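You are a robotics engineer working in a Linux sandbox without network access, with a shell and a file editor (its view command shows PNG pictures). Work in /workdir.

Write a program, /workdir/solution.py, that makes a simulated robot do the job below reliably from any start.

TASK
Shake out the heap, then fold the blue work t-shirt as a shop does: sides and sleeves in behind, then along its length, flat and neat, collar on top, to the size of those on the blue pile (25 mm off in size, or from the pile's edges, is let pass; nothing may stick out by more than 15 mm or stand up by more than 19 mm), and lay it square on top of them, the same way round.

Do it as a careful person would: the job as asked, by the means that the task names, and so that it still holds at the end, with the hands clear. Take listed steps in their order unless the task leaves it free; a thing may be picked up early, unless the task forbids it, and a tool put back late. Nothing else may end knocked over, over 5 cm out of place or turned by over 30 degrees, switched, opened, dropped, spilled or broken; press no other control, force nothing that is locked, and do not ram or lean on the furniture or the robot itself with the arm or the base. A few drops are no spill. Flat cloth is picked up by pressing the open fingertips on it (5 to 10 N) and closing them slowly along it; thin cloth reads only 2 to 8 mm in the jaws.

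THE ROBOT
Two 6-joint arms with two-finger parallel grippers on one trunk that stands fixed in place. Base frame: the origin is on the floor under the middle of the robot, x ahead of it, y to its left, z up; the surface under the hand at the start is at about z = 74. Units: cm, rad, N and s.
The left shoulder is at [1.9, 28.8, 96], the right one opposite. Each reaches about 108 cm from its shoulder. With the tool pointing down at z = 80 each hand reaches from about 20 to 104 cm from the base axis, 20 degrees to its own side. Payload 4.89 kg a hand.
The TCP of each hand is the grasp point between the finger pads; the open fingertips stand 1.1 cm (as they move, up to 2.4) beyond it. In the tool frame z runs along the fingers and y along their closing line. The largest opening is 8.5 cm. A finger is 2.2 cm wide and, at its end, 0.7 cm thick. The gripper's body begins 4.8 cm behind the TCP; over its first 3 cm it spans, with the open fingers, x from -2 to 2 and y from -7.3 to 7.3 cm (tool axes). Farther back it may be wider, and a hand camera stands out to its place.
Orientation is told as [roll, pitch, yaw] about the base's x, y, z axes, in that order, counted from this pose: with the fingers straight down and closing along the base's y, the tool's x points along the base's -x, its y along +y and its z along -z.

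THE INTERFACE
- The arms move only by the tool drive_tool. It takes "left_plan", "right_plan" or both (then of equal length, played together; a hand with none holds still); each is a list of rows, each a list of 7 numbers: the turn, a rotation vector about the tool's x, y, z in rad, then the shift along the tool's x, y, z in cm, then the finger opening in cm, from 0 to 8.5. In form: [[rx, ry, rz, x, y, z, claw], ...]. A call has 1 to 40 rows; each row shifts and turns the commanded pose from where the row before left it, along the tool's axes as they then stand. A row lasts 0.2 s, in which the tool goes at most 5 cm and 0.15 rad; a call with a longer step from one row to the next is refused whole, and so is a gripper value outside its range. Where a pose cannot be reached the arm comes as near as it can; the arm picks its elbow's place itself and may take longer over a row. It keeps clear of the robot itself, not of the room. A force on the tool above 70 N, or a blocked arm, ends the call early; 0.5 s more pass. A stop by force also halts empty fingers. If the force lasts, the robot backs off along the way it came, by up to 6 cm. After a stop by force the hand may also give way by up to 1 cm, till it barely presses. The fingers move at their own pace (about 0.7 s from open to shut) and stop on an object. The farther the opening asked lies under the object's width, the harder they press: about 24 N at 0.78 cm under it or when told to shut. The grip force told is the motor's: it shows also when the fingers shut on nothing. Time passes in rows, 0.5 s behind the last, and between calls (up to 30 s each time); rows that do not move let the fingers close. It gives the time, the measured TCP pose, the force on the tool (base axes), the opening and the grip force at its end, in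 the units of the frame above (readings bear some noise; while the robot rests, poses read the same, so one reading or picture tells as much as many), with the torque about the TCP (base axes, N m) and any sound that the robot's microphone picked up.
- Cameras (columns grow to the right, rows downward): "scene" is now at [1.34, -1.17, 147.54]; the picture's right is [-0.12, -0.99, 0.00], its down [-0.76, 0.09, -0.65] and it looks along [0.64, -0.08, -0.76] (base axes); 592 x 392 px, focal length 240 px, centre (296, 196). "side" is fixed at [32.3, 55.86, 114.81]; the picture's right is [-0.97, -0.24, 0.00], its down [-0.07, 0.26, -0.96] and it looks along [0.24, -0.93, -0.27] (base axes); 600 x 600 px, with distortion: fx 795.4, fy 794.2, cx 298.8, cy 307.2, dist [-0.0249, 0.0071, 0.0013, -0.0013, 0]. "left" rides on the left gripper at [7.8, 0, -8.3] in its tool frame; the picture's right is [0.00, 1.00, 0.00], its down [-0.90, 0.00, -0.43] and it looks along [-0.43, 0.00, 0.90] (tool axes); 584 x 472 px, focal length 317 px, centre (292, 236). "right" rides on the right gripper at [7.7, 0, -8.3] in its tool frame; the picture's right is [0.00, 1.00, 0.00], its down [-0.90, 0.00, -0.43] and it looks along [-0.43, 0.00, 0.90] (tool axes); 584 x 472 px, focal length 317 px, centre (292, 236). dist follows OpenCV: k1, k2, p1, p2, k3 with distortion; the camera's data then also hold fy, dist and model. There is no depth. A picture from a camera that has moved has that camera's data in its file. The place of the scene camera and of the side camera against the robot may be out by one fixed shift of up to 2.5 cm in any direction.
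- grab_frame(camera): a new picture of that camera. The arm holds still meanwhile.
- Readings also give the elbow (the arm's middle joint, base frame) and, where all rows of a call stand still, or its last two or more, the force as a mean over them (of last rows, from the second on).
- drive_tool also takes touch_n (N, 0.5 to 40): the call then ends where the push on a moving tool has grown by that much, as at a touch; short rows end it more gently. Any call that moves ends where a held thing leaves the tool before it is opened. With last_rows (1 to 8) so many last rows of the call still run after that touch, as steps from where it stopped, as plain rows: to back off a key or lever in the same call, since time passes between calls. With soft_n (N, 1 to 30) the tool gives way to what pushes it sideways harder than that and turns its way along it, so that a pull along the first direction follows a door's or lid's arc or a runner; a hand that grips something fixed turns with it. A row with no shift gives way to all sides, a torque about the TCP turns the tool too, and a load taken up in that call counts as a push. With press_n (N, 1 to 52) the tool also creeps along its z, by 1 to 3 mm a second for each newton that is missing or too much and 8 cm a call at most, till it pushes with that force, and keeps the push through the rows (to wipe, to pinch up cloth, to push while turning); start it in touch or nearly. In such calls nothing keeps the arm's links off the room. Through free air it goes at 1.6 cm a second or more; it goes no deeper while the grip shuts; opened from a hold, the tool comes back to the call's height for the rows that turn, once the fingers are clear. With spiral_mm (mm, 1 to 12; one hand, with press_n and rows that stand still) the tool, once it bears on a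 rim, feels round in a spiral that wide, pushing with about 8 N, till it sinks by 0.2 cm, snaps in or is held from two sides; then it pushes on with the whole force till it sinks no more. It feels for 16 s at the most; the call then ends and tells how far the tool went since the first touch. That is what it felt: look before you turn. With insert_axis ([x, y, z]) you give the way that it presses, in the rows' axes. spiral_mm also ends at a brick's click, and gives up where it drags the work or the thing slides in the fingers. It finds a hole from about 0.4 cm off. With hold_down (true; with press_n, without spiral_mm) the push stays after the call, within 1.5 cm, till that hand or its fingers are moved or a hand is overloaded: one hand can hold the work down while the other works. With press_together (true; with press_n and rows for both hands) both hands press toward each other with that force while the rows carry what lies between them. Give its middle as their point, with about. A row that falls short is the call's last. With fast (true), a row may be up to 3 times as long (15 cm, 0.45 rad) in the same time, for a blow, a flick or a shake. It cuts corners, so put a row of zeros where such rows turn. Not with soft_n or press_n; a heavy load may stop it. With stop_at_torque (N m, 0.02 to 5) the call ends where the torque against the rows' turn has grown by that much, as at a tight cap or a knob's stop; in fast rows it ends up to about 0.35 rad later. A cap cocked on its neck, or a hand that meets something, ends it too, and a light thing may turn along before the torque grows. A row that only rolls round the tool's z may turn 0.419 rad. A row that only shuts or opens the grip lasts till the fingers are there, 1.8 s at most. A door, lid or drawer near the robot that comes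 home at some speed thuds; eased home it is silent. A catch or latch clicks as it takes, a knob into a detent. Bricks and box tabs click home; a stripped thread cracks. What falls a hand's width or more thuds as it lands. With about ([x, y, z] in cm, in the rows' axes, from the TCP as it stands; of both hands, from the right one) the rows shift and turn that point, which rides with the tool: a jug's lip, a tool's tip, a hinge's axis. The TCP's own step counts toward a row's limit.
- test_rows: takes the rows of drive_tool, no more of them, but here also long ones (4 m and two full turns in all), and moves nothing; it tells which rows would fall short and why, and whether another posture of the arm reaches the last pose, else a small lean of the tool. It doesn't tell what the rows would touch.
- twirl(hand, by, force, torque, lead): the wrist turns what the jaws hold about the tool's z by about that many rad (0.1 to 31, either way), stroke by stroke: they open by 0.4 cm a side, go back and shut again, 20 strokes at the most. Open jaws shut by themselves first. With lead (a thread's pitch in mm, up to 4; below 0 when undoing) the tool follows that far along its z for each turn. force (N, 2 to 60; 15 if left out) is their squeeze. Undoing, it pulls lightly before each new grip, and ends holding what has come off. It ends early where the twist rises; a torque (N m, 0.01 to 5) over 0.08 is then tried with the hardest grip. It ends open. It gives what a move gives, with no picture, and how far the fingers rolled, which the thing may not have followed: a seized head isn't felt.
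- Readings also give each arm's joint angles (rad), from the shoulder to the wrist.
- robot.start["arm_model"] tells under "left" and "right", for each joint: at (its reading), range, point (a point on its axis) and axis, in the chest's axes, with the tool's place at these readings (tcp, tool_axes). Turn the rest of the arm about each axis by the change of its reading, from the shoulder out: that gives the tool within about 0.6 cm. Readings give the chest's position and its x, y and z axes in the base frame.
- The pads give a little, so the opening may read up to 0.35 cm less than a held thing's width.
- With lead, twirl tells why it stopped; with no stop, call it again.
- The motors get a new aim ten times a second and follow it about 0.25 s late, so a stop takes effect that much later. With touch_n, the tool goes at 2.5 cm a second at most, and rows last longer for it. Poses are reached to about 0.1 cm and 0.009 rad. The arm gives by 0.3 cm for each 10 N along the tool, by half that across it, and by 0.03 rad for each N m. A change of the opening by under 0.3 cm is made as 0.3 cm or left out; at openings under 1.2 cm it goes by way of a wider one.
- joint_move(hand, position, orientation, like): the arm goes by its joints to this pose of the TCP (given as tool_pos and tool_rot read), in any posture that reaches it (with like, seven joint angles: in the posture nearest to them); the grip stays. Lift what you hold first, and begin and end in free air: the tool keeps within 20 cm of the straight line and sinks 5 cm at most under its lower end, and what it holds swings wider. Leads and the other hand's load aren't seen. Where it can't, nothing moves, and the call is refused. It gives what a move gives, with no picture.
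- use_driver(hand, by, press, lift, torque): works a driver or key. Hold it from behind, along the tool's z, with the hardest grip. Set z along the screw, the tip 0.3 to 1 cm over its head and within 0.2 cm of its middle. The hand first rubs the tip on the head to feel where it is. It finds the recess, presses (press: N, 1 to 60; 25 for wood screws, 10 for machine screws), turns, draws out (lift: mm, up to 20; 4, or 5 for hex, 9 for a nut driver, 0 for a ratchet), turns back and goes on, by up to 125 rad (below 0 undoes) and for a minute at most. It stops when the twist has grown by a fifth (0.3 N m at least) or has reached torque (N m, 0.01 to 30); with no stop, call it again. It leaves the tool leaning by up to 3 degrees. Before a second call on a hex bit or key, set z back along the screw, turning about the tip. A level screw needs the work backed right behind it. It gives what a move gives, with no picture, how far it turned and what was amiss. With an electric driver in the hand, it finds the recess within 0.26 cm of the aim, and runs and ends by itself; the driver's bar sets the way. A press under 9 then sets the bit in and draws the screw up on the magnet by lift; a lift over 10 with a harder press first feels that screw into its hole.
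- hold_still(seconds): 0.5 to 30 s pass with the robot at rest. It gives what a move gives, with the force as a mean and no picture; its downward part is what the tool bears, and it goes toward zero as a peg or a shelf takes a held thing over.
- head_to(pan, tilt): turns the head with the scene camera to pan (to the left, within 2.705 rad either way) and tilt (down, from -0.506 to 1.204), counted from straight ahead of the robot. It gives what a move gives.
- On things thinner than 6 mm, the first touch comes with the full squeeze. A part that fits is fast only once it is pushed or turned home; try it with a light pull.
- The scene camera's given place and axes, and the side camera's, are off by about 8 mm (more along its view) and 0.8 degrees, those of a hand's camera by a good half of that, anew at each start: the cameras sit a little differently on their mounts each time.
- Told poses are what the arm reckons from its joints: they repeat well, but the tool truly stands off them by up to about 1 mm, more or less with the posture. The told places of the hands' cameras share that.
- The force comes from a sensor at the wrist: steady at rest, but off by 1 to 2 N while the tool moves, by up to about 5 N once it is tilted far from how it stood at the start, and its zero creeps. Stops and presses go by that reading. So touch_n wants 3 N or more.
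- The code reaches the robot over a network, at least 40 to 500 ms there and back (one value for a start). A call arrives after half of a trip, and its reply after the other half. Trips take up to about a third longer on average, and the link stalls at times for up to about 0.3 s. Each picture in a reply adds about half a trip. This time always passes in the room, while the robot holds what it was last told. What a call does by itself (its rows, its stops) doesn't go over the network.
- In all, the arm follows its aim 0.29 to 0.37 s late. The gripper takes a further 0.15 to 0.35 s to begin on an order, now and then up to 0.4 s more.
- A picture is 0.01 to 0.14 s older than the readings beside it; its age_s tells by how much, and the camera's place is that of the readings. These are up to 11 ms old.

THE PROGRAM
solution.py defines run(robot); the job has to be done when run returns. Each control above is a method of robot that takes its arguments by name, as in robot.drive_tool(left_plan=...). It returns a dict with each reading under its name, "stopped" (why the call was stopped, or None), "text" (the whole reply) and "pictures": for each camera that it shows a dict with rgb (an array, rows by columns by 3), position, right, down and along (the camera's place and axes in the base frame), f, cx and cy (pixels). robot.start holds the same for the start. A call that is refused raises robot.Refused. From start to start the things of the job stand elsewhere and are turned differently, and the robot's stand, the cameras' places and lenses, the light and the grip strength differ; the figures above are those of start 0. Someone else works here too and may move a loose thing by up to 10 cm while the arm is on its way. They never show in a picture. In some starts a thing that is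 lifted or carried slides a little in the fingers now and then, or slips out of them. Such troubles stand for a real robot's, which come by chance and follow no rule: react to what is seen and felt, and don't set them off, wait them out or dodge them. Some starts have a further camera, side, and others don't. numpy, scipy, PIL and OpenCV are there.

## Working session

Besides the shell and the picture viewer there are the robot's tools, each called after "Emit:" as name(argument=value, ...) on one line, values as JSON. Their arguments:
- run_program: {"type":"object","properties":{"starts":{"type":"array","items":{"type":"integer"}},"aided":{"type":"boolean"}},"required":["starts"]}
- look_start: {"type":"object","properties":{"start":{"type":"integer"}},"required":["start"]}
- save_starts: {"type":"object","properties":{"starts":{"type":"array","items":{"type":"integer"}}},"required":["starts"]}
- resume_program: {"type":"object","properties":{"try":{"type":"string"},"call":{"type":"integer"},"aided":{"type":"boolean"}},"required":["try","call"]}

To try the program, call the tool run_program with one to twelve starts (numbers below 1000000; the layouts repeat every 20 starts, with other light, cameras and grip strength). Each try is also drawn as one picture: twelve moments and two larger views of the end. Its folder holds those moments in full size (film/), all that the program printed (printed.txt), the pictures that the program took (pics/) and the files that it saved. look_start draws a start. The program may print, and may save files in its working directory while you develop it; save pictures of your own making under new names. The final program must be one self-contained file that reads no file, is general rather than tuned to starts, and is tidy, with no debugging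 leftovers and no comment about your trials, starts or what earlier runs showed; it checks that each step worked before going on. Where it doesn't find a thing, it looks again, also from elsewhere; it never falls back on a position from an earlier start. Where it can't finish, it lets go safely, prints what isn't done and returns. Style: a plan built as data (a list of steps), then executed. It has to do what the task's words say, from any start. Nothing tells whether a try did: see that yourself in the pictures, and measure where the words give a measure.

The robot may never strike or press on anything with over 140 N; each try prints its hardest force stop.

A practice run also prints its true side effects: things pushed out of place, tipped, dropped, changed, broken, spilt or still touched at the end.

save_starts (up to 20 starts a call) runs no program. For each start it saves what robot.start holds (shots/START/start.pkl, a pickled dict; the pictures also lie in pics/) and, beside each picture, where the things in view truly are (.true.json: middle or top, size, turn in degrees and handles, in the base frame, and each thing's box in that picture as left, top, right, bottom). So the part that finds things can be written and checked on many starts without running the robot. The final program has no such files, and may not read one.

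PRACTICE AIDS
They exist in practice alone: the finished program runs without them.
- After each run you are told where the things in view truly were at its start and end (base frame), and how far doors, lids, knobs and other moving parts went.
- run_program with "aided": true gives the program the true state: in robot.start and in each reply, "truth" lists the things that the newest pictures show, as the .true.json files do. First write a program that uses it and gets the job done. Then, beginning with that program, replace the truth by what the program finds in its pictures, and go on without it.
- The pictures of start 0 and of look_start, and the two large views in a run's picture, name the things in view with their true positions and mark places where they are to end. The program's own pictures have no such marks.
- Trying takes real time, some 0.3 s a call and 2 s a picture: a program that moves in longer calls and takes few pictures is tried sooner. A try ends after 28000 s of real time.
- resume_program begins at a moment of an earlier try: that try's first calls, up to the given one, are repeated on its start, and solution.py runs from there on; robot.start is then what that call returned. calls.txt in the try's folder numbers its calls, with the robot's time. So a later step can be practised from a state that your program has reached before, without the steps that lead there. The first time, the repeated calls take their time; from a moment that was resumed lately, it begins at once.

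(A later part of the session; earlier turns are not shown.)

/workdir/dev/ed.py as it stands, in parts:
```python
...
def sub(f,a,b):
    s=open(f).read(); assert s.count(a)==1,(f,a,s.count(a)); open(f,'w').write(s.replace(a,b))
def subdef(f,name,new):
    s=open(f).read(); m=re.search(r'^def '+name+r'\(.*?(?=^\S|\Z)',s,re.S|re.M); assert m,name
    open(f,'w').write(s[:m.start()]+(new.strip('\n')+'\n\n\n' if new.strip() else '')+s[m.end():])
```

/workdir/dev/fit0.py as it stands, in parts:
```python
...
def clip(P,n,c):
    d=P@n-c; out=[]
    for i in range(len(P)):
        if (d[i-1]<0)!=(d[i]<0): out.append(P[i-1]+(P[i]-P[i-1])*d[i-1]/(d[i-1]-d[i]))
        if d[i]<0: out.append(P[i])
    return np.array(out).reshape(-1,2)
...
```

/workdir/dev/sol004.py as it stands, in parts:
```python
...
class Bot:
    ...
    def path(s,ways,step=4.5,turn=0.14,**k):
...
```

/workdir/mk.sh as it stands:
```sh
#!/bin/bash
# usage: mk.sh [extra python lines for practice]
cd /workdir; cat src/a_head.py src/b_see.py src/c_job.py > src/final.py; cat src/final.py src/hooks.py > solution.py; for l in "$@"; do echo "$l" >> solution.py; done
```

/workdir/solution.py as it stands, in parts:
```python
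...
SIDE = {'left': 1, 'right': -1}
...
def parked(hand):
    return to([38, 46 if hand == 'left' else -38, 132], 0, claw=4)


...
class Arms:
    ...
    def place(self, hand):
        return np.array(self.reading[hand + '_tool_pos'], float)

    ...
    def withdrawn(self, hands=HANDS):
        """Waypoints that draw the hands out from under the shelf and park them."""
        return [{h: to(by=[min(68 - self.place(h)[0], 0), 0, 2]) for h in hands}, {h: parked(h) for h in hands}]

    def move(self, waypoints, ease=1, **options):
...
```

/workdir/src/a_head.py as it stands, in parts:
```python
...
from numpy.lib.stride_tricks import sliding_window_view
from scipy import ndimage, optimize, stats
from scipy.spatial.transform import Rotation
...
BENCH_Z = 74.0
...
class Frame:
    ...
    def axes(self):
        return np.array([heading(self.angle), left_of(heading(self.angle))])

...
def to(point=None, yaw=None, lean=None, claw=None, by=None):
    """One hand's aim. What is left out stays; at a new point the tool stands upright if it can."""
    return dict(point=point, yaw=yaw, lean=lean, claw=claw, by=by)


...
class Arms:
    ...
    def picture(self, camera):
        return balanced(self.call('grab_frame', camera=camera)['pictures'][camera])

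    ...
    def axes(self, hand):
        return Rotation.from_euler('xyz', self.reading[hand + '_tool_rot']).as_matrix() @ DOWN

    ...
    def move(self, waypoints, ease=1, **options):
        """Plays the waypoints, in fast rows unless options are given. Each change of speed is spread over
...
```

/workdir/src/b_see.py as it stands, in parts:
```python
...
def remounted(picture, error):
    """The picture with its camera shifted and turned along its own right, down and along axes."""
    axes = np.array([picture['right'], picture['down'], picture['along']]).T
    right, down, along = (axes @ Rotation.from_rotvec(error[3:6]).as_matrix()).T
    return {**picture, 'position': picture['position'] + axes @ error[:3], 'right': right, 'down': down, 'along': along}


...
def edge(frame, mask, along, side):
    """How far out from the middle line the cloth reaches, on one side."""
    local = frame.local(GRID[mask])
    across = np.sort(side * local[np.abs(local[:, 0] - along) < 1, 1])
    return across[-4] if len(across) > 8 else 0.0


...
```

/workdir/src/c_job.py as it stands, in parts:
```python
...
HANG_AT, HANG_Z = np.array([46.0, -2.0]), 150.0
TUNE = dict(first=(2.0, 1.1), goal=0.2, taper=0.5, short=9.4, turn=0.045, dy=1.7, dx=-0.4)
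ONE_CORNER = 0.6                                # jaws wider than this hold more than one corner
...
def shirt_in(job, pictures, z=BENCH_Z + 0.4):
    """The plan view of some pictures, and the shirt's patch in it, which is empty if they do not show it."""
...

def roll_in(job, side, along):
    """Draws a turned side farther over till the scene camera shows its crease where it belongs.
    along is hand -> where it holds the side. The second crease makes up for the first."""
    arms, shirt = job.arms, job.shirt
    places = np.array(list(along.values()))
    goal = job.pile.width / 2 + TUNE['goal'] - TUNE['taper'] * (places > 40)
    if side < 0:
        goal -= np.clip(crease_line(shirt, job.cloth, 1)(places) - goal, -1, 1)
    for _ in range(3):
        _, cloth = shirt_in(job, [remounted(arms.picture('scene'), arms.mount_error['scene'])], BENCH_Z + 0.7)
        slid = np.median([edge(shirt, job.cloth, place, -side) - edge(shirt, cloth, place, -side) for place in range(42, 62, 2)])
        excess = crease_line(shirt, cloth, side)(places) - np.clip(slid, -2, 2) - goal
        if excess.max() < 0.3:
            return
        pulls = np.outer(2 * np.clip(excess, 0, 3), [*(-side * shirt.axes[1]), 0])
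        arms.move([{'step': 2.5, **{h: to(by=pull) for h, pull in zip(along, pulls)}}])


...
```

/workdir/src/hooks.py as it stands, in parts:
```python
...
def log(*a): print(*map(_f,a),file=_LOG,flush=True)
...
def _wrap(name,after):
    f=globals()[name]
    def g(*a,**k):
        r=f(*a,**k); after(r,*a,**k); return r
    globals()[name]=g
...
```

```bash
cd /workdir; sed -n 421,900p src/c_job.py
```

```text
def fold_length(job):
    """Lifts the shirt by its shoulders, which draws it nearer, and lays the chest over the hem."""
    arms, shirt = job.arms, job.shirt
    scoop(arms, shirt, {h: (5.6, SIDE[h] * (edge(shirt, job.cloth, 6.6, SIDE[h]) - 2.9)) for h in HANDS}, opening=4)
    arms.half_turn = {h: 0.0 for h in HANDS}
    span, end = size(arms.tip('left') - arms.tip('right')) + 2.4, 2 * job.pile.length - TUNE['short']
    path = [  # along, height, half turns of the wrists, inward lean, cm a row
        (4.6, 4, 0.95, 0.6, 6), (-7.4, 10, 0.8, 0.7, 6), (-5.4, 12, 0.45, 0.7, 6), (2.6, 9, 0.15, 0.7, 6),
        (15.6, 7, 0.05, 0.7, 6), (end - 20, 7, 0, 0.7, 6),
        (end - 8, 11, 0, 0.7, 10), (end - 2.5, 6.8, 0, 0.7, 10), (end, 2.6, 0, 0.6, 3)]
    arms.move([arms.abreast(shirt.at(along), BENCH_Z + FINGERTIP + height, span, shirt.angle, turns * np.pi, inward, step=step)
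               for along, height, turns, inward, step in path], ease=3)
    expect(all(arms.holds(h) for h in HANDS), 'a shoulder has slipped from the hand')
    arms.move(slip_out({h: SIDE[h] * 4.5 * shirt.axes[1] for h in HANDS}, 2.6) + arms.withdrawn())


def lay_on_pile(job):
    """Takes all layers at the side next to the pile and draws the shirt up on to it, lying flat."""
    look_at_pile(job)
    arms, shirt, pile = job.arms, job.shirt, job.pile
    # The hands go a little past the pile's place, since the cloth lags behind them.
    goal = Frame(pile.at((pile.length - shirt.length) / 2 + TUNE['dx'], TUNE['dy']), nearest_angle(pile.angle, shirt.angle) - TUNE['turn'])
    along = max(2 * shirt.length - SHIRT_LENGTH, 4.3) + 6.2         # well over the hem, which lies beneath
    side = edge(shirt, job.cloth, along, -1)
    lane = next((lane for lane in np.arange(4 - side, 0) if size(goal.at(shirt.length - 2, lane) - arm_base('right')) < 103), 0.0)
    held = {'left': (along, 2.9 - side), 'right': (far_end(shirt, job.cloth, lane) - 1.7, lane)}
    arms.move([dict(left=parked('left'))])
    pinch(arms, {'right': (shirt.at(*held['right']), nearest_angle(shirt.angle + np.pi / 2, np.pi / 2))}, shirt.middle,
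          z=BENCH_Z + 0.7, opening=5, force=8, least=ALL_LAYERS)
    scoop(arms, shirt, {'left': (along, 3.7 - side)}, opening=5, least=ALL_LAYERS)
    yaws, leans = {h: arms.state(h)[3] for h in HANDS}, {'left': np.zeros(2), 'right': np.array([0, -0.7])}

    def way(part, short, height, step):
        frame = Frame(shirt.origin + part * (goal.at(0, short) - shirt.origin), shirt.angle + part * (goal.angle - shirt.angle))
        return {'step': step, **{h: tips_at(frame.at(*held[h]), job.pile_z + height, leans[h] @ frame.axes * min(part / 0.3, 1),
                                            yaw=yaws[h] + frame.angle - shirt.angle) for h in HANDS}}

    path = [  # part of the way to a place beside the goal, how far beside, height over the pile, cm a row
        (0.06, 16, 0.2, 2), (0.3, 16, 9, 4), (1, 16, 9, 4), (1, 7, 6.75, 4), (1, 0.6, 4.5, 2), (1, 0, 2.6, 1)]
    job.on_pile = True
    arms.move([way(*stage) for stage in path], ease=3)
    expect(all(arms.holds(h) for h in HANDS), 'the shirt has slipped from a hand')
    arms.move(slip_out({'left': -2.5 * pile.axes[1], 'right': 2 * pile.axes[0]}, 3.5) + [dict(right=to([45, 0, 110], 0))])


def clear(job, hands):
    """Opens the hands where they are and parks them."""
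    arms = job.arms
    arms.move([each(hands, claw=4.5), {h: to(by=[0, 0, 10 * (arms.place(h)[2] < 100)]) for h in hands}])
    arms.move(arms.withdrawn(hands))


def set_down(job, hands):
    """Lays what the hands hold in the middle of the bench."""
    half = min(job.arms.span() / 2, 20) * (len(hands) - 1)
    job.arms.move([{h: to([x, SIDE[h] * half - 12, z], 0) for h in hands} for x, z in ((50, 115), (48, 145), (56, 115), (74, 82))])


def let_go(job):
    """Sets down whatever is carried, and takes the hands clear."""
    arms = job.arms
    holding = [h for h in HANDS if arms.holds(h)]
    if any(arms.place(h)[2] > BENCH_Z + 20 or arms.place(h)[0] < BENCH_X[0] + 3 for h in holding):
        if len(holding) == 1:
            succeeds(clear, job, [OTHER[holding[0]]])
        hanging = len(holding) == 2 and arms.place('left')[2] > HANG_Z - 20
        if not (hanging and succeeds(spread, job)):
            succeeds(set_down, job, holding)
    succeeds(clear, job, HANDS)


# ---------------------------------------------------------------- the checks

def pile_is_measured(job):
    job.pile = see_pile(job, over_pile(job))
    expect(job.pile, 'the pile is not where it was seen')


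def corners_lie_open(job):
    """Chooses the corners to take up next."""
    view, cloth = survey(job)
    for score, ends in corner_pairs(view, cloth, job.just_held):
        bites = np.array([bite_at(cloth, end) for end in ends])
        job.corners = max((dict(zip(HANDS, order)) for order in (bites, bites[::-1])), key=room_for)
        if score > 0.6 and room_for(job.corners) > 0 and can_pinch(job, bites).all():
            return
    raise Setback('no pair of corners lies open')


def hangs_by_hem(job):
    expect(job.by_hem and all(job.arms.holds(h) for h in HANDS), 'the shirt does not hang open from its hem')


def back_faces_robot(job):
    hangs_by_hem(job)
    expect(not job.print_seen, 'the front still faces the robot')


def lies_face_down(job):
    view, cloth = survey(job)
    lane = Frame(job.shirt.origin, job.shirt.angle)
    neck, misfit = fit_neck(cloth, Frame(lane.at(lane.local(GRID[cloth])[:, 0].min()), lane.angle), 18, turn=1)
    end = far_end(lane, cloth, 0, 6) - 6
    hem = lane.at(end, (edge(lane, cloth, end, 1) - edge(lane, cloth, end, -1)) / 2)
    job.shirt = Frame(neck.origin, angle_of(hem - neck.origin), size(hem - neck.origin) + 6)
    sides = [edge(job.shirt, cloth, along, side) for along in range(34, 60, 4) for side in (1, -1)]
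    expect(misfit < 0.9 and job.shirt.length > 64.5 and np.ptp(sides) < 2.5 and min(sides) > 21.5, 'the shirt does not lie flat')
    expect(area(~blue(view) & ndimage.binary_erosion(cloth, iterations=8)) < 8, 'the shirt lies face up')


def one_side_is_in(job):
    _, cloth = survey(job, BENCH_Z + 0.7)
    fold = np.array([edge(job.shirt, cloth, along, 1) for along in range(8, 60, 2)])
    expect(np.abs(fold - job.pile.width / 2 - 0.3).max() < 2.2, 'the side has not folded in evenly')
    expect(min(edge(job.shirt, cloth, along, -1) for along in range(14, 60, 2)) > 21, 'the other side no longer lies flat')


def lies_as_strip(job):
    _, cloth = survey(job, BENCH_Z + 0.7)
    strip, misfit = collar_frame(cloth, nearest_angle(job.shirt.angle, 0, np.pi))
    expect(misfit < 1.0 and strip.length > 64 and abs(strip.width - job.pile.width) < 2.5, 'the sides have not folded in evenly')
    job.shirt = strip


def lies_folded(job):
    view, cloth = survey(job, BENCH_Z + 1.5)
    folded, misfit = collar_frame(cloth, nearest_angle(job.shirt.angle, np.pi, np.pi))
    spot = print_spot(view, ndimage.binary_erosion(cloth, iterations=8))
    expect(misfit < 1.0 and spot is not None, 'collar and print do not lie on top')
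    job.shirt, job.print_at, job.on_pile = folded, folded.local(spot), False
    expect(abs(folded.length - job.pile.length) < 2.5 and abs(folded.width - job.pile.width) < 3,
           'the folded shirt is not the size of the pile')


def lies_on_pile(job):
    view, valid = plan_view(over_pile(job), job.pile_z + 1.8)
    found = [mask for mask in patches(blue(view) & valid & NEAR_BENCH) if (mask & job.pile.covers(GRID, -8)).any()]
    expect(found and job.pile.covers(GRID[found[0]], 2.6).all(), 'the shirt juts out from the pile')


# ---------------------------------------------------------------- the plan

@dataclass
class Step:
    name: str
    do: Callable
    check: Callable
    back_to: str                                # where to go on if what the step starts from is lost


PLAN = [
    Step('find the pile', find_pile, pile_is_measured, 'find the pile'),
    Step('shake out the heap', shake_out, corners_lie_open, 'shake out the heap'),
    Step('take up the hem', take_hem, hangs_by_hem, 'shake out the heap'),
    Step('turn the back to the robot', turn_round, back_faces_robot, 'take up the hem'),
    Step('lay the shirt face down', lay_face_down, lies_face_down, 'take up the hem'),
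    Step('fold in one side and sleeve', partial(fold_side, side=1), one_side_is_in, 'shake out the heap'),
    Step('fold in the other side and sleeve', partial(fold_side, side=-1), lies_as_strip, 'shake out the heap'),
    Step('fold along the length', fold_length, lies_folded, 'shake out the heap'),
    Step('lay the shirt on the pile', lay_on_pile, lies_on_pile, 'shake out the heap'),
]
NAMES = [step.name for step in PLAN]
MOST_SETBACKS, MOST_SECONDS = 12, 1000


def succeeds(action, job, *arguments):
    try:
        action(job, *arguments)
    except (Setback, job.arms.robot.Refused):
        return False
    return True


def step_to_resume(job, index, failures):
    """Where to go on after a setback: at the same step if what it starts from is still there, or else at an
    earlier one; the farther back, the more often the step has failed."""
    back = [NAMES.index(step.back_to) for step in PLAN]
    if index > 0:
        succeeds(look_at_pile, job)
    for _ in range(failures - 1):
        index = back[index]
    while back[index] != index and not succeeds(PLAN[index - 1].check, job):
        index = back[index]
    return index


def run(robot):
    job, index, failed = Job(Arms(robot)), 0, []
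    while index < len(PLAN):
        step = PLAN[index]
        try:
            step.do(job)
            step.check(job)
            index += 1
        except (Setback, robot.Refused) as reason:
            print(f'Could not {step.name}: {reason}')
            let_go(job)
            job.setbacks += 1
            if job.setbacks > MOST_SETBACKS or job.arms.reading['t'] > MOST_SECONDS:
                print('Not done:', '; '.join(NAMES[index:]))
                return
            failed.append(index)
            index = step_to_resume(job, index, failed.count(index))
            if PLAN[index].back_to == NAMES[index]:
                failed.clear()
    succeeds(clear, job, HANDS)
    print('The shirt lies folded on the pile.')
```

```bash
cd /workdir; cat src/hooks.py; cat dev/ed.py
```

```text
# ---- practice-only logging
import time as _time, pickle as _pickle, traceback as _tb
_LOG=open('log.txt','w'); _TXT=open('texts.txt','w'); np.set_printoptions(legacy='1.25')
def _f(x):
    if isinstance(x,Frame): return f'F({x.origin[0]:.1f},{x.origin[1]:.1f},{np.degrees(x.angle):.1f}deg,{x.length:.1f}x{x.width:.1f})'
    if isinstance(x,np.ndarray): return str(np.round(x,1).tolist()).replace(' ','')
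    if isinstance(x,(tuple,list)): return '('+','.join(map(_f,x))+')'
    if isinstance(x,dict): return _f(list(x.values()))
    return str(round(x,2)) if isinstance(x,float) else str(x)
def log(*a): print(*map(_f,a),file=_LOG,flush=True)
class _Stop(BaseException): pass
_S=dict(n=0,truth='',t0=None,cap=1e9,last=None,step='',stop_at=())
_call=Arms.call
def _piles(o):
    x=str([(t['centre'],t['yaw']) for t in (o.get('truth') or []) if t.get('name','').startswith('folded')]).replace(' ','')
    if x!='[]' and x not in _S.setdefault('piles',set()): log('  true pile',x); _S['piles'].add(x)
def _logged(s,name,**k):
    t=_time.time(); t0=s.reading['t']
    if _S['t0'] is None: _S['t0']=t0
    o=_call(s,name,**k); _S['n']+=1; L=s.reading; n=_S['n']
    tr=[x for x in (o.get('truth') or []) if x.get('name','').startswith('blue')]
    if name=='grab_frame':
        _pickle.dump({'pic':o['pictures'][k['camera']],'truth':o.get('truth'),'mount':s.mount_error.get(k['camera'])},open(f'p{n:03d}.pkl','wb'))
        _piles(o)
        if tr:
            x=str([tr[0][a] for a in ('top_z','own_corners','neck','lies_open')]).replace(' ',''); _S['last']=tr[0]
            if x!=_S['truth']: log(f'#{n} pic',k['camera'],x)
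            _S['truth']=x
        return o
    extra=[l[:150] for l in o.get('text','').split('\n') if 'reach' in l or 'short' in l or 'sound' in l]
    log(f"#{n} t={L['t']} dt={L['t']-t0:.1f} n={max([len(v) for a,v in k.items() if a.endswith('plan')]+[0])} r={_time.time()-t:.0f}", *[f"|{np.round(L[h+'_tool_pos'],1).tolist()} w={L[h+'_grip_width']} F={np.round(L[h+'_wrist_force']).astype(int).tolist()}".replace(', ',',') for h in HANDS],(o.get('stopped') or '')[:90],*extra)
    _TXT.write(f'#{n} {name} '+o.get('text','')+'\n'); _TXT.flush()
    if _S['step'] in _S.get('film',()) and name=='drive_tool' and (min(L[h+'_tool_pos'][2] for h in HANDS)<100 or any(s.holds(h) for h in HANDS)):
        for c in dict.fromkeys(_S['cams']+['scene']*(_S['step']=='lay_on_pile')+list(HANDS)*('press_n' in k and _S.get('close',0))): 
            g=s.robot.grab_frame(camera=c); cv2.imwrite(f's{n:03d}_{c}.jpg',g['pictures'][c]['rgb'][:,:,::-1]); _piles(g)
    return o
Arms.call=_logged
def keep(name,view,mask=None,marks=()):
    _pickle.dump({'view':np.ascontiguousarray(np.clip(view[:,:,::-1],0,255).astype('u1')),'mask':mask,'marks':marks,'truth':_S['last']},open(f"v{_S['n']:03d}_{name}.pkl",'wb'))
def _wrap(name,after):
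    f=globals()[name]
    def g(*a,**k):
        r=f(*a,**k); after(r,*a,**k); return r
    globals()[name]=g
_wrap('survey',lambda r,job,*a,**k:keep(_S['step'],*r))
_wrap('see_pile',lambda r,job,p:log('  pile',r,job.pile_z))
_wrap('calibrate',lambda r,job:log('  mount',job.arms.mount_error['left']*[10,10,10,1000,1000,1000]))
def _hung(r,job):
    log('  hang',job.depth,job.by_hem,job.arms.span(),'print',job.print_seen)
    if not job.by_hem and job.arms.reading['t']-_S['t0']>_S['cap']: log('CAP'); raise _Stop()
_wrap('hang',_hung)
_wrap('hanging_view',lambda r,arms,top:(log('  hangs',float(np.nanmax(r[2][r[1]]))),cv2.imwrite(f"h{_S['n']:03d}.jpg",r[0][:,::-1,::-1].astype('u1'))))
_wrap('fit_neck',lambda r,*a,**k:log('  neck',r))
_wrap('collar_frame',lambda r,m,a:log('  collar',r,[(round(edge(r[0],m,v,1),1),round(edge(r[0],m,v,-1),1)) for v in range(6,int(r[0].length),6)]))
_wrap('crease_line',lambda r,f,m,s:log('  crease',s,float(r(18)),float(r(66)),[round(edge(f,m,v,s),1) for v in range(9,66,4)],'other',[round(edge(f,m,v,-s),1) for v in range(42,62,4)]))
_wrap('align_scene_camera',lambda r,job:log('  scene mount',job.arms.mount_error['scene']*[10,10,10,1000,1000,1000]))
_wrap('corner_pairs',lambda r,*a:log('  pairs',r[:3]))
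_press=press_and_close
def press_and_close(arms,grips,*a):
    log('  pinch',list(grips),grips); _press(arms,grips,*a)
def _step(step,tag):
    do,check=step.do,step.check; step.tag=tag
    def g(job):
        t=job.arms.reading['t']-(_S['t0'] or 0)
        if t>_S['cap'] and tag in ('shake_out','take_hem'): log('CAP'); raise _Stop()
        _S['step']=tag; log('STEP',tag,job.shirt)
        try: do(job)
        except (Setback,job.arms.robot.Refused) as e:
            log('SETBACK',tag,e)
            if tag in _S['stop_at']: raise _Stop()
            raise
        _S['fresh']=tag
    def c(job):
        fresh=_S.pop('fresh',None)==tag
        try: check(job)
        except Setback as e:
            log('CHECK FAILED' if fresh else 'recheck failed',tag,e)
            if fresh and any(w in str(e) for w in _S.get('go_on',())) and (tag=='fold_left' or 23<job.shirt.width<36 and (job.shirt.length>64 if tag=='fold_right' else 30<job.shirt.length<42)): return
            if tag in _S['stop_at']: raise _Stop()
            raise
        finally:
            if tag in ('lay_face_down','fold_left'): log('  edges',job.shirt,[(round(edge(job.shirt,job.cloth,v,1),1),round(edge(job.shirt,job.cloth,v,-1),1)) for v in (7,11,18,26,34,42,50,58,64)])
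            if fresh and tag=='fold_length' and _S.get('profile') and job.shirt.length<50: log('  print at',job.print_at); job.arms.move([dict(left=camera_aim([job.shirt.at(18)[0],job.shirt.at(18)[1]+40,86],1.3,-1.57))]); job.arms.picture('left'); job.arms.move([dict(left=to(by=[0,0,25]))])
            if fresh and tag=='lay_on_pile' and _S.get('profile'): _final(job)
    step.do,step.check=g,c
def _final(job):
    P=job.pile; _pickle.dump((P.origin,P.angle,P.length,P.width,job.pile_z,_S['n']),open('final.pkl','wb')); log('FINAL',P)
    job.arms.move([dict(left=camera_aim([P.middle[0],4,84],1.35,1.57))]); job.arms.picture('left'); job.arms.move([dict(left=to(by=[0,0,20]))])


for _s,_t in zip(PLAN,'find_pile shake_out take_hem turn_round lay_face_down fold_left fold_right fold_length lay_on_pile'.split()): _step(_s,_t)
_run=run
def run(robot):
    _S['cams']=['side' if 'side' in robot.start.get('pictures',()) else 'scene']
    if _S.get('by_start'): v=_S['by_start'][int(robot.start['left_tool_pos'][0]*100)%len(_S['by_start'])]; TUNE.update(v); log('VARIANT',str(v))
    if _S.get('variants'):
        k=int(np.argmin([size(np.array(p)-robot.start['left_tool_pos']) for p,_ in _S['variants']])); TUNE.update(_S['variants'][k][1]); log('VARIANT',str(_S['variants'][k][1]))
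    if _S.get('resume'):
        name,pile,z,mount,angle=_S['resume']; k=[s.tag for s in PLAN].index(name); first=PLAN[k-1].check
        def setup(job):
            job.pile,job.pile_z=Frame(np.array(pile[:2]),np.radians(pile[2]),*pile[3:]),z; job.arms.mount_error['left']=np.array(mount)/[10,10,10,1000,1000,1000]
            _S['step']='setup'; job.shirt=Frame(np.array([34.,-9]),angle); first(job)
        PLAN[:k]=[Step(n,lambda job:0,lambda job:0,n) for n in NAMES[:k]]; PLAN[0].do=setup
    try: _run(robot)
    except _Stop: pass
    except Exception: log('CRASH',_tb.format_exc()); raise
import re
A,B,C,H='/workdir/src/a_head.py','/workdir/src/b_see.py','/workdir/src/c_job.py','/workdir/src/hooks.py'
def sub(f,a,b):
    s=open(f).read(); assert s.count(a)==1,(f,a,s.count(a)); open(f,'w').write(s.replace(a,b))
def subdef(f,name,new):
    s=open(f).read(); m=re.search(r'^def '+name+r'\(.*?(?=^\S|\Z)',s,re.S|re.M); assert m,name
    open(f,'w').write(s[:m.start()]+(new.strip('\n')+'\n\n\n' if new.strip() else '')+s[m.end():])
```

```bash
cd /workdir; cat > tmp/e22.py <<'EOF'
import sys; sys.path.insert(0,'dev')
from ed import *
subdef(B,'crease_line','''
def crease(frame, mask, side):
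    """How far out a side's crease lies at the chest and toward the hem; not a number where it does not show."""
    parts = [np.array([edge(frame, mask, along, side) for along in range(*part, 2)]) for part in ((13, 34), (45, 58))]
    return np.array([np.median(out[out > 9]) if np.count_nonzero(out > 9) > 2 else np.nan for out in parts])
''')
subdef(C,'roll_in','''
def roll_in(job, side, hands):
    """Draws a turned side farther over till the scene camera shows its crease where it belongs.
    hands are those at the sleeve and at the hem. The second crease makes up for the first."""
    arms, shirt = job.arms, job.shirt
    goal = job.pile.width / 2 + np.array(TUNE['goal'])
    if side < 0:
        goal -= np.clip(np.nan_to_num(crease(shirt, job.cloth, 1) - goal), -1, 1)
    for _ in range(2):
        _, cloth = shirt_in(job, [remounted(arms.picture('scene'), arms.mount_error['scene'])], BENCH_Z + 0.7)
        slid = np.median([edge(shirt, job.cloth, along, -side) - edge(shirt, cloth, along, -side) for along in range(42, 62, 2)])
        chest, hem = np.clip(np.nan_to_num(crease(shirt, cloth, side) - np.clip(slid, -2, 2) - goal), 0, 3)
        pulls = 2 * np.array([chest, max(hem - 0.3 * chest, 0)])
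        if pulls.max() < 0.6:
            return
        arms.move([{'step': 2.5, **{h: to(by=[*(-side * pull * shirt.axes[1]), 0]) for h, pull in zip(hands, pulls)}}])
''')
sub(C,"roll_in(job, side, along)","roll_in(job, side, (near, far))")
sub(C,"first=(2.0, 1.1), goal=0.2, taper=0.5,","first=(1.5, 0.4), goal=(0.2, -0.1),")
sub(A,"from scipy import ndimage, optimize, stats","from scipy import ndimage, optimize")
sub(H,"_wrap('crease_line',lambda r,f,m,s:log('  crease',s,float(r(18)),float(r(66)),","_wrap('crease',lambda r,f,m,s:log('  crease',s,r,")
EOF
python tmp/e22.py; ./mk.sh; cat tmp/s9.py; ls tmp/loc; grep -n "close\|arm" tmp/loc/*.py | grep -i "warn\|print" | head
```

```text
import sys,os,time; sys.path.insert(0,'/workdir/dev'); sys.path.insert(0,'/workdir/tmp/loc')
from sim import *
n=int(sys.argv[1]); W=f'/workdir/tmp/m{n%2}'; os.makedirs(W,exist_ok=True); os.chdir(W); os.system('rm -f *.pkl *.jpg')
import solution as S
m=Sim(n,flip=bool(int(sys.argv[2])),c=1.4,dead=.3); m.cl.place([35,-9],0.1); ims=[shot(m,3.3)]; t=time.time(); m.verbose=0
g0=m.grab_frame; err=np.random.default_rng(n).normal(size=6)*[1.3,1.3,1.5,.012,.012,.012]; print(np.round(-err*[10,10,10,1e3,1e3,1e3]))
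def gf(camera):
    o=g0(camera)
    if camera=='scene': o['pictures'][camera]=S.remounted(o['pictures'][camera],err)
    return o
m.grab_frame=gf
def lay(job): job.shirt=S.Frame(np.array([99.5,-4.]),.1)
for k in (1,2,3): S.PLAN[k].do=S.PLAN[k].check=lambda job:0
S.PLAN[4].do=lay; S.MOST_SETBACKS=0
for st in S.PLAN[5:]:
    def g(job,do=st.do,name=st.name):
        try: do(job)
        finally: ims.append(shot(m,3.3)); print(name,round(m.t),round(time.time()-t),flush=True); mont(ims,5,f'/workdir/tmp/s{n%2}.png')
    st.do=g
S.run(m)
solution.py
1198:    log('  hang',job.depth,job.by_hem,job.arms.span(),'print',job.print_seen)
1232:            if fresh and tag=='fold_length' and _S.get('profile') and job.shirt.length<50: log('  print at',job.print_at); job.arms.move([dict(left=camera_aim([job.shirt.at(18)[0],job.shirt.at(18)[1]+40,86],1.3,-1.57))]); job.arms.picture('left'); job.arms.move([dict(left=to(by=[0,0,25]))])
```

```bash
cd /workdir; cat > tmp/e22b.py <<'EOF'
import sys; sys.path.insert(0,'dev')
from ed import *
sub(A,'''        """Waypoints that draw the hands out from under the shelf and park them."""
        return [{h: to(by=[min(68 - self.place(h)[0], 0), 0, 2]) for h in hands}, {h: parked(h) for h in hands}]
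''','''        """Waypoints that draw the hands out from under the shelf, each to its own side, and park them."""
        out = {h: [min(68 - self.place(h)[0], 0), SIDE[h] * max(10 - SIDE[h] * self.place(h)[1], 0), 2] for h in hands}
        return [{h: to(by=out[h]) for h in hands}, {h: parked(h) for h in hands}]
''')
EOF
python tmp/e22b.py; ./mk.sh; cp solution.py tmp/loc/; (python tmp/s9.py 13 0 > tmp/o1.txt 2>&1 &) ; python tmp/s9.py 0 0 > tmp/o0.txt 2>&1; sleep 8; cat tmp/o1.txt tmp/o0.txt; grep -E "crease|collar|CHECK|SETBACK|CRASH|edges" tmp/m1/log.txt tmp/m0/log.txt
```

```text
[-24.  40. -14.  -1. -16.  -5.]
fold in one side and sleeve 50 19
fold in the other side and sleeve 79 43
fold along the length 100 60
Could not fold along the length: the folded shirt is not the size of the pile
Not done: fold along the length; lay the shirt on the pile
[ -2.   2. -10.  -1.   6.  -4.]
fold in one side and sleeve 51 20
fold in the other side and sleeve 79 43
fold along the length 100 63
Could not fold along the length: the folded shirt is not the size of the pile
Not done: fold along the length; lay the shirt on the pile
tmp/m1/log.txt:  collar (F(76.8,47.4,188.0deg,37.4x27.8),0.24) ((13.7,13.8),(13.8,13.8),(13.7,13.8),(13.8,13.9),(13.9,13.8),(14.0,13.9))
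tmp/m1/log.txt:  collar (F(76.5,47.6,189.0deg,36.9x27.4),0.28) ((13.9,13.4),(13.8,13.5),(13.7,13.6),(13.6,13.7),(13.5,13.8))
tmp/m1/log.txt:  edges F(34.6,-9.2,5.9deg,68.7x0.0) ((22.0,21.5),(28.6,28.2),(34.0,34.0),(30.2,30.2),(23.8,23.7),(23.7,23.8),(23.7,23.8),(23.7,23.7),(23.8,23.8))
tmp/m1/log.txt:  crease 1 [12.7,12.9] (12.8,12.8,12.8,12.8,12.7,12.7,12.6,12.7,12.8,12.9,13.1,12.8,12.8,12.6,12.8) other (23.5,23.5,23.4,23.6,23.5)
tmp/m1/log.txt:  edges F(34.6,-9.2,5.9deg,68.7x0.0) ((12.7,21.5),(12.8,27.9),(12.9,33.8),(12.8,29.9),(12.7,23.7),(13.3,23.7),(13.6,23.6),(13.1,23.6),(12.7,23.5))
tmp/m1/log.txt:  crease 1 [12.8,13.5] (12.8,12.9,12.8,13.0,12.9,12.8,12.7,12.8,13.2,13.6,13.6,13.4,13.2,12.7,12.8) other (23.7,23.7,23.6,23.6,23.6)
tmp/m1/log.txt:  crease -1 [12.5,12.5] (12.4,12.4,12.4,12.5,12.4,12.6,12.5,12.6,12.5,12.5,12.4,12.4,12.6,12.6,12.3) other (12.7,13.0,13.1,12.7,12.8)
tmp/m1/log.txt:  collar (F(34.9,-8.9,5.9deg,68.4x26.0),0.24) ((12.5,12.8),(12.7,12.8),(12.7,12.8),(12.6,12.9),(12.4,13.0),(12.6,12.9),(13.2,13.0),(13.4,13.0),(13.2,12.9),(12.6,13.1),(12.4,13.0))
tmp/m1/log.txt:  collar (F(102.3,-1.7,186.4deg,40.0x26.1),0.26) ((12.7,12.7),(13.2,12.9),(13.2,13.0),(13.0,12.8),(12.8,13.1),(12.7,13.2))
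tmp/m1/log.txt:CHECK FAILED fold_length the folded shirt is not the size of the pile
tmp/m0/log.txt:  collar (F(74.8,42.7,177.5deg,37.4x28.0),0.25) ((14.0,13.8),(13.8,13.7),(13.8,13.8),(13.8,14.0),(13.8,14.0),(13.6,13.9))
tmp/m0/log.txt:  collar (F(74.5,42.7,177.5deg,36.9x27.6),0.25) ((13.9,13.6),(13.7,13.6),(13.7,13.6),(13.8,13.8),(13.8,13.8))
tmp/m0/log.txt:  edges F(34.6,-9.1,5.9deg,68.7x0.0) ((22.0,21.5),(28.6,28.2),(34.0,34.1),(30.2,30.2),(23.8,23.8),(23.7,23.8),(23.7,23.8),(23.7,23.7),(23.8,23.8))
tmp/m0/log.txt:  crease 1 [12.7,13.4] (12.8,12.7,12.7,12.8,12.7,12.7,12.7,12.7,13.0,13.4,13.7,13.3,12.9,12.7,12.6) other (23.5,23.4,23.3,23.5,23.5)
tmp/m0/log.txt:  edges F(34.6,-9.1,5.9deg,68.7x0.0) ((12.7,21.5),(12.7,27.9),(12.8,33.8),(12.8,29.9),(12.9,23.7),(13.8,23.7),(14.1,23.6),(13.5,23.6),(12.7,23.6))
tmp/m0/log.txt:  crease 1 [12.8,14.0] (12.8,12.8,12.8,13.0,12.8,12.7,12.8,13.2,13.7,14.0,14.1,13.8,13.6,13.0,12.8) other (23.7,23.7,23.6,23.6,23.6)
tmp/m0/log.txt:  crease -1 [12.5,12.5] (12.5,12.5,12.5,12.5,12.6,12.6,12.5,12.5,12.6,12.5,12.5,12.4,12.6,12.5,12.3) other (13.2,13.5,13.6,13.2,13.1)
tmp/m0/log.txt:  collar (F(34.9,-9.1,6.4deg,68.3x26.4),0.24) ((12.6,12.7),(12.7,12.7),(12.7,12.8),(12.6,13.0),(12.4,13.1),(12.8,13.0),(13.5,13.2),(13.7,13.2),(13.3,13.3),(12.5,13.4),(12.1,13.4))
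tmp/m0/log.txt:  collar (F(102.6,-1.9,185.4deg,40.0x26.3),0.29) ((12.9,12.8),(13.0,12.6),(13.1,13.0),(13.1,12.9),(13.1,13.0),(13.2,13.4))
tmp/m0/log.txt:CHECK FAILED fold_length the folded shirt is not the size of the pile
```

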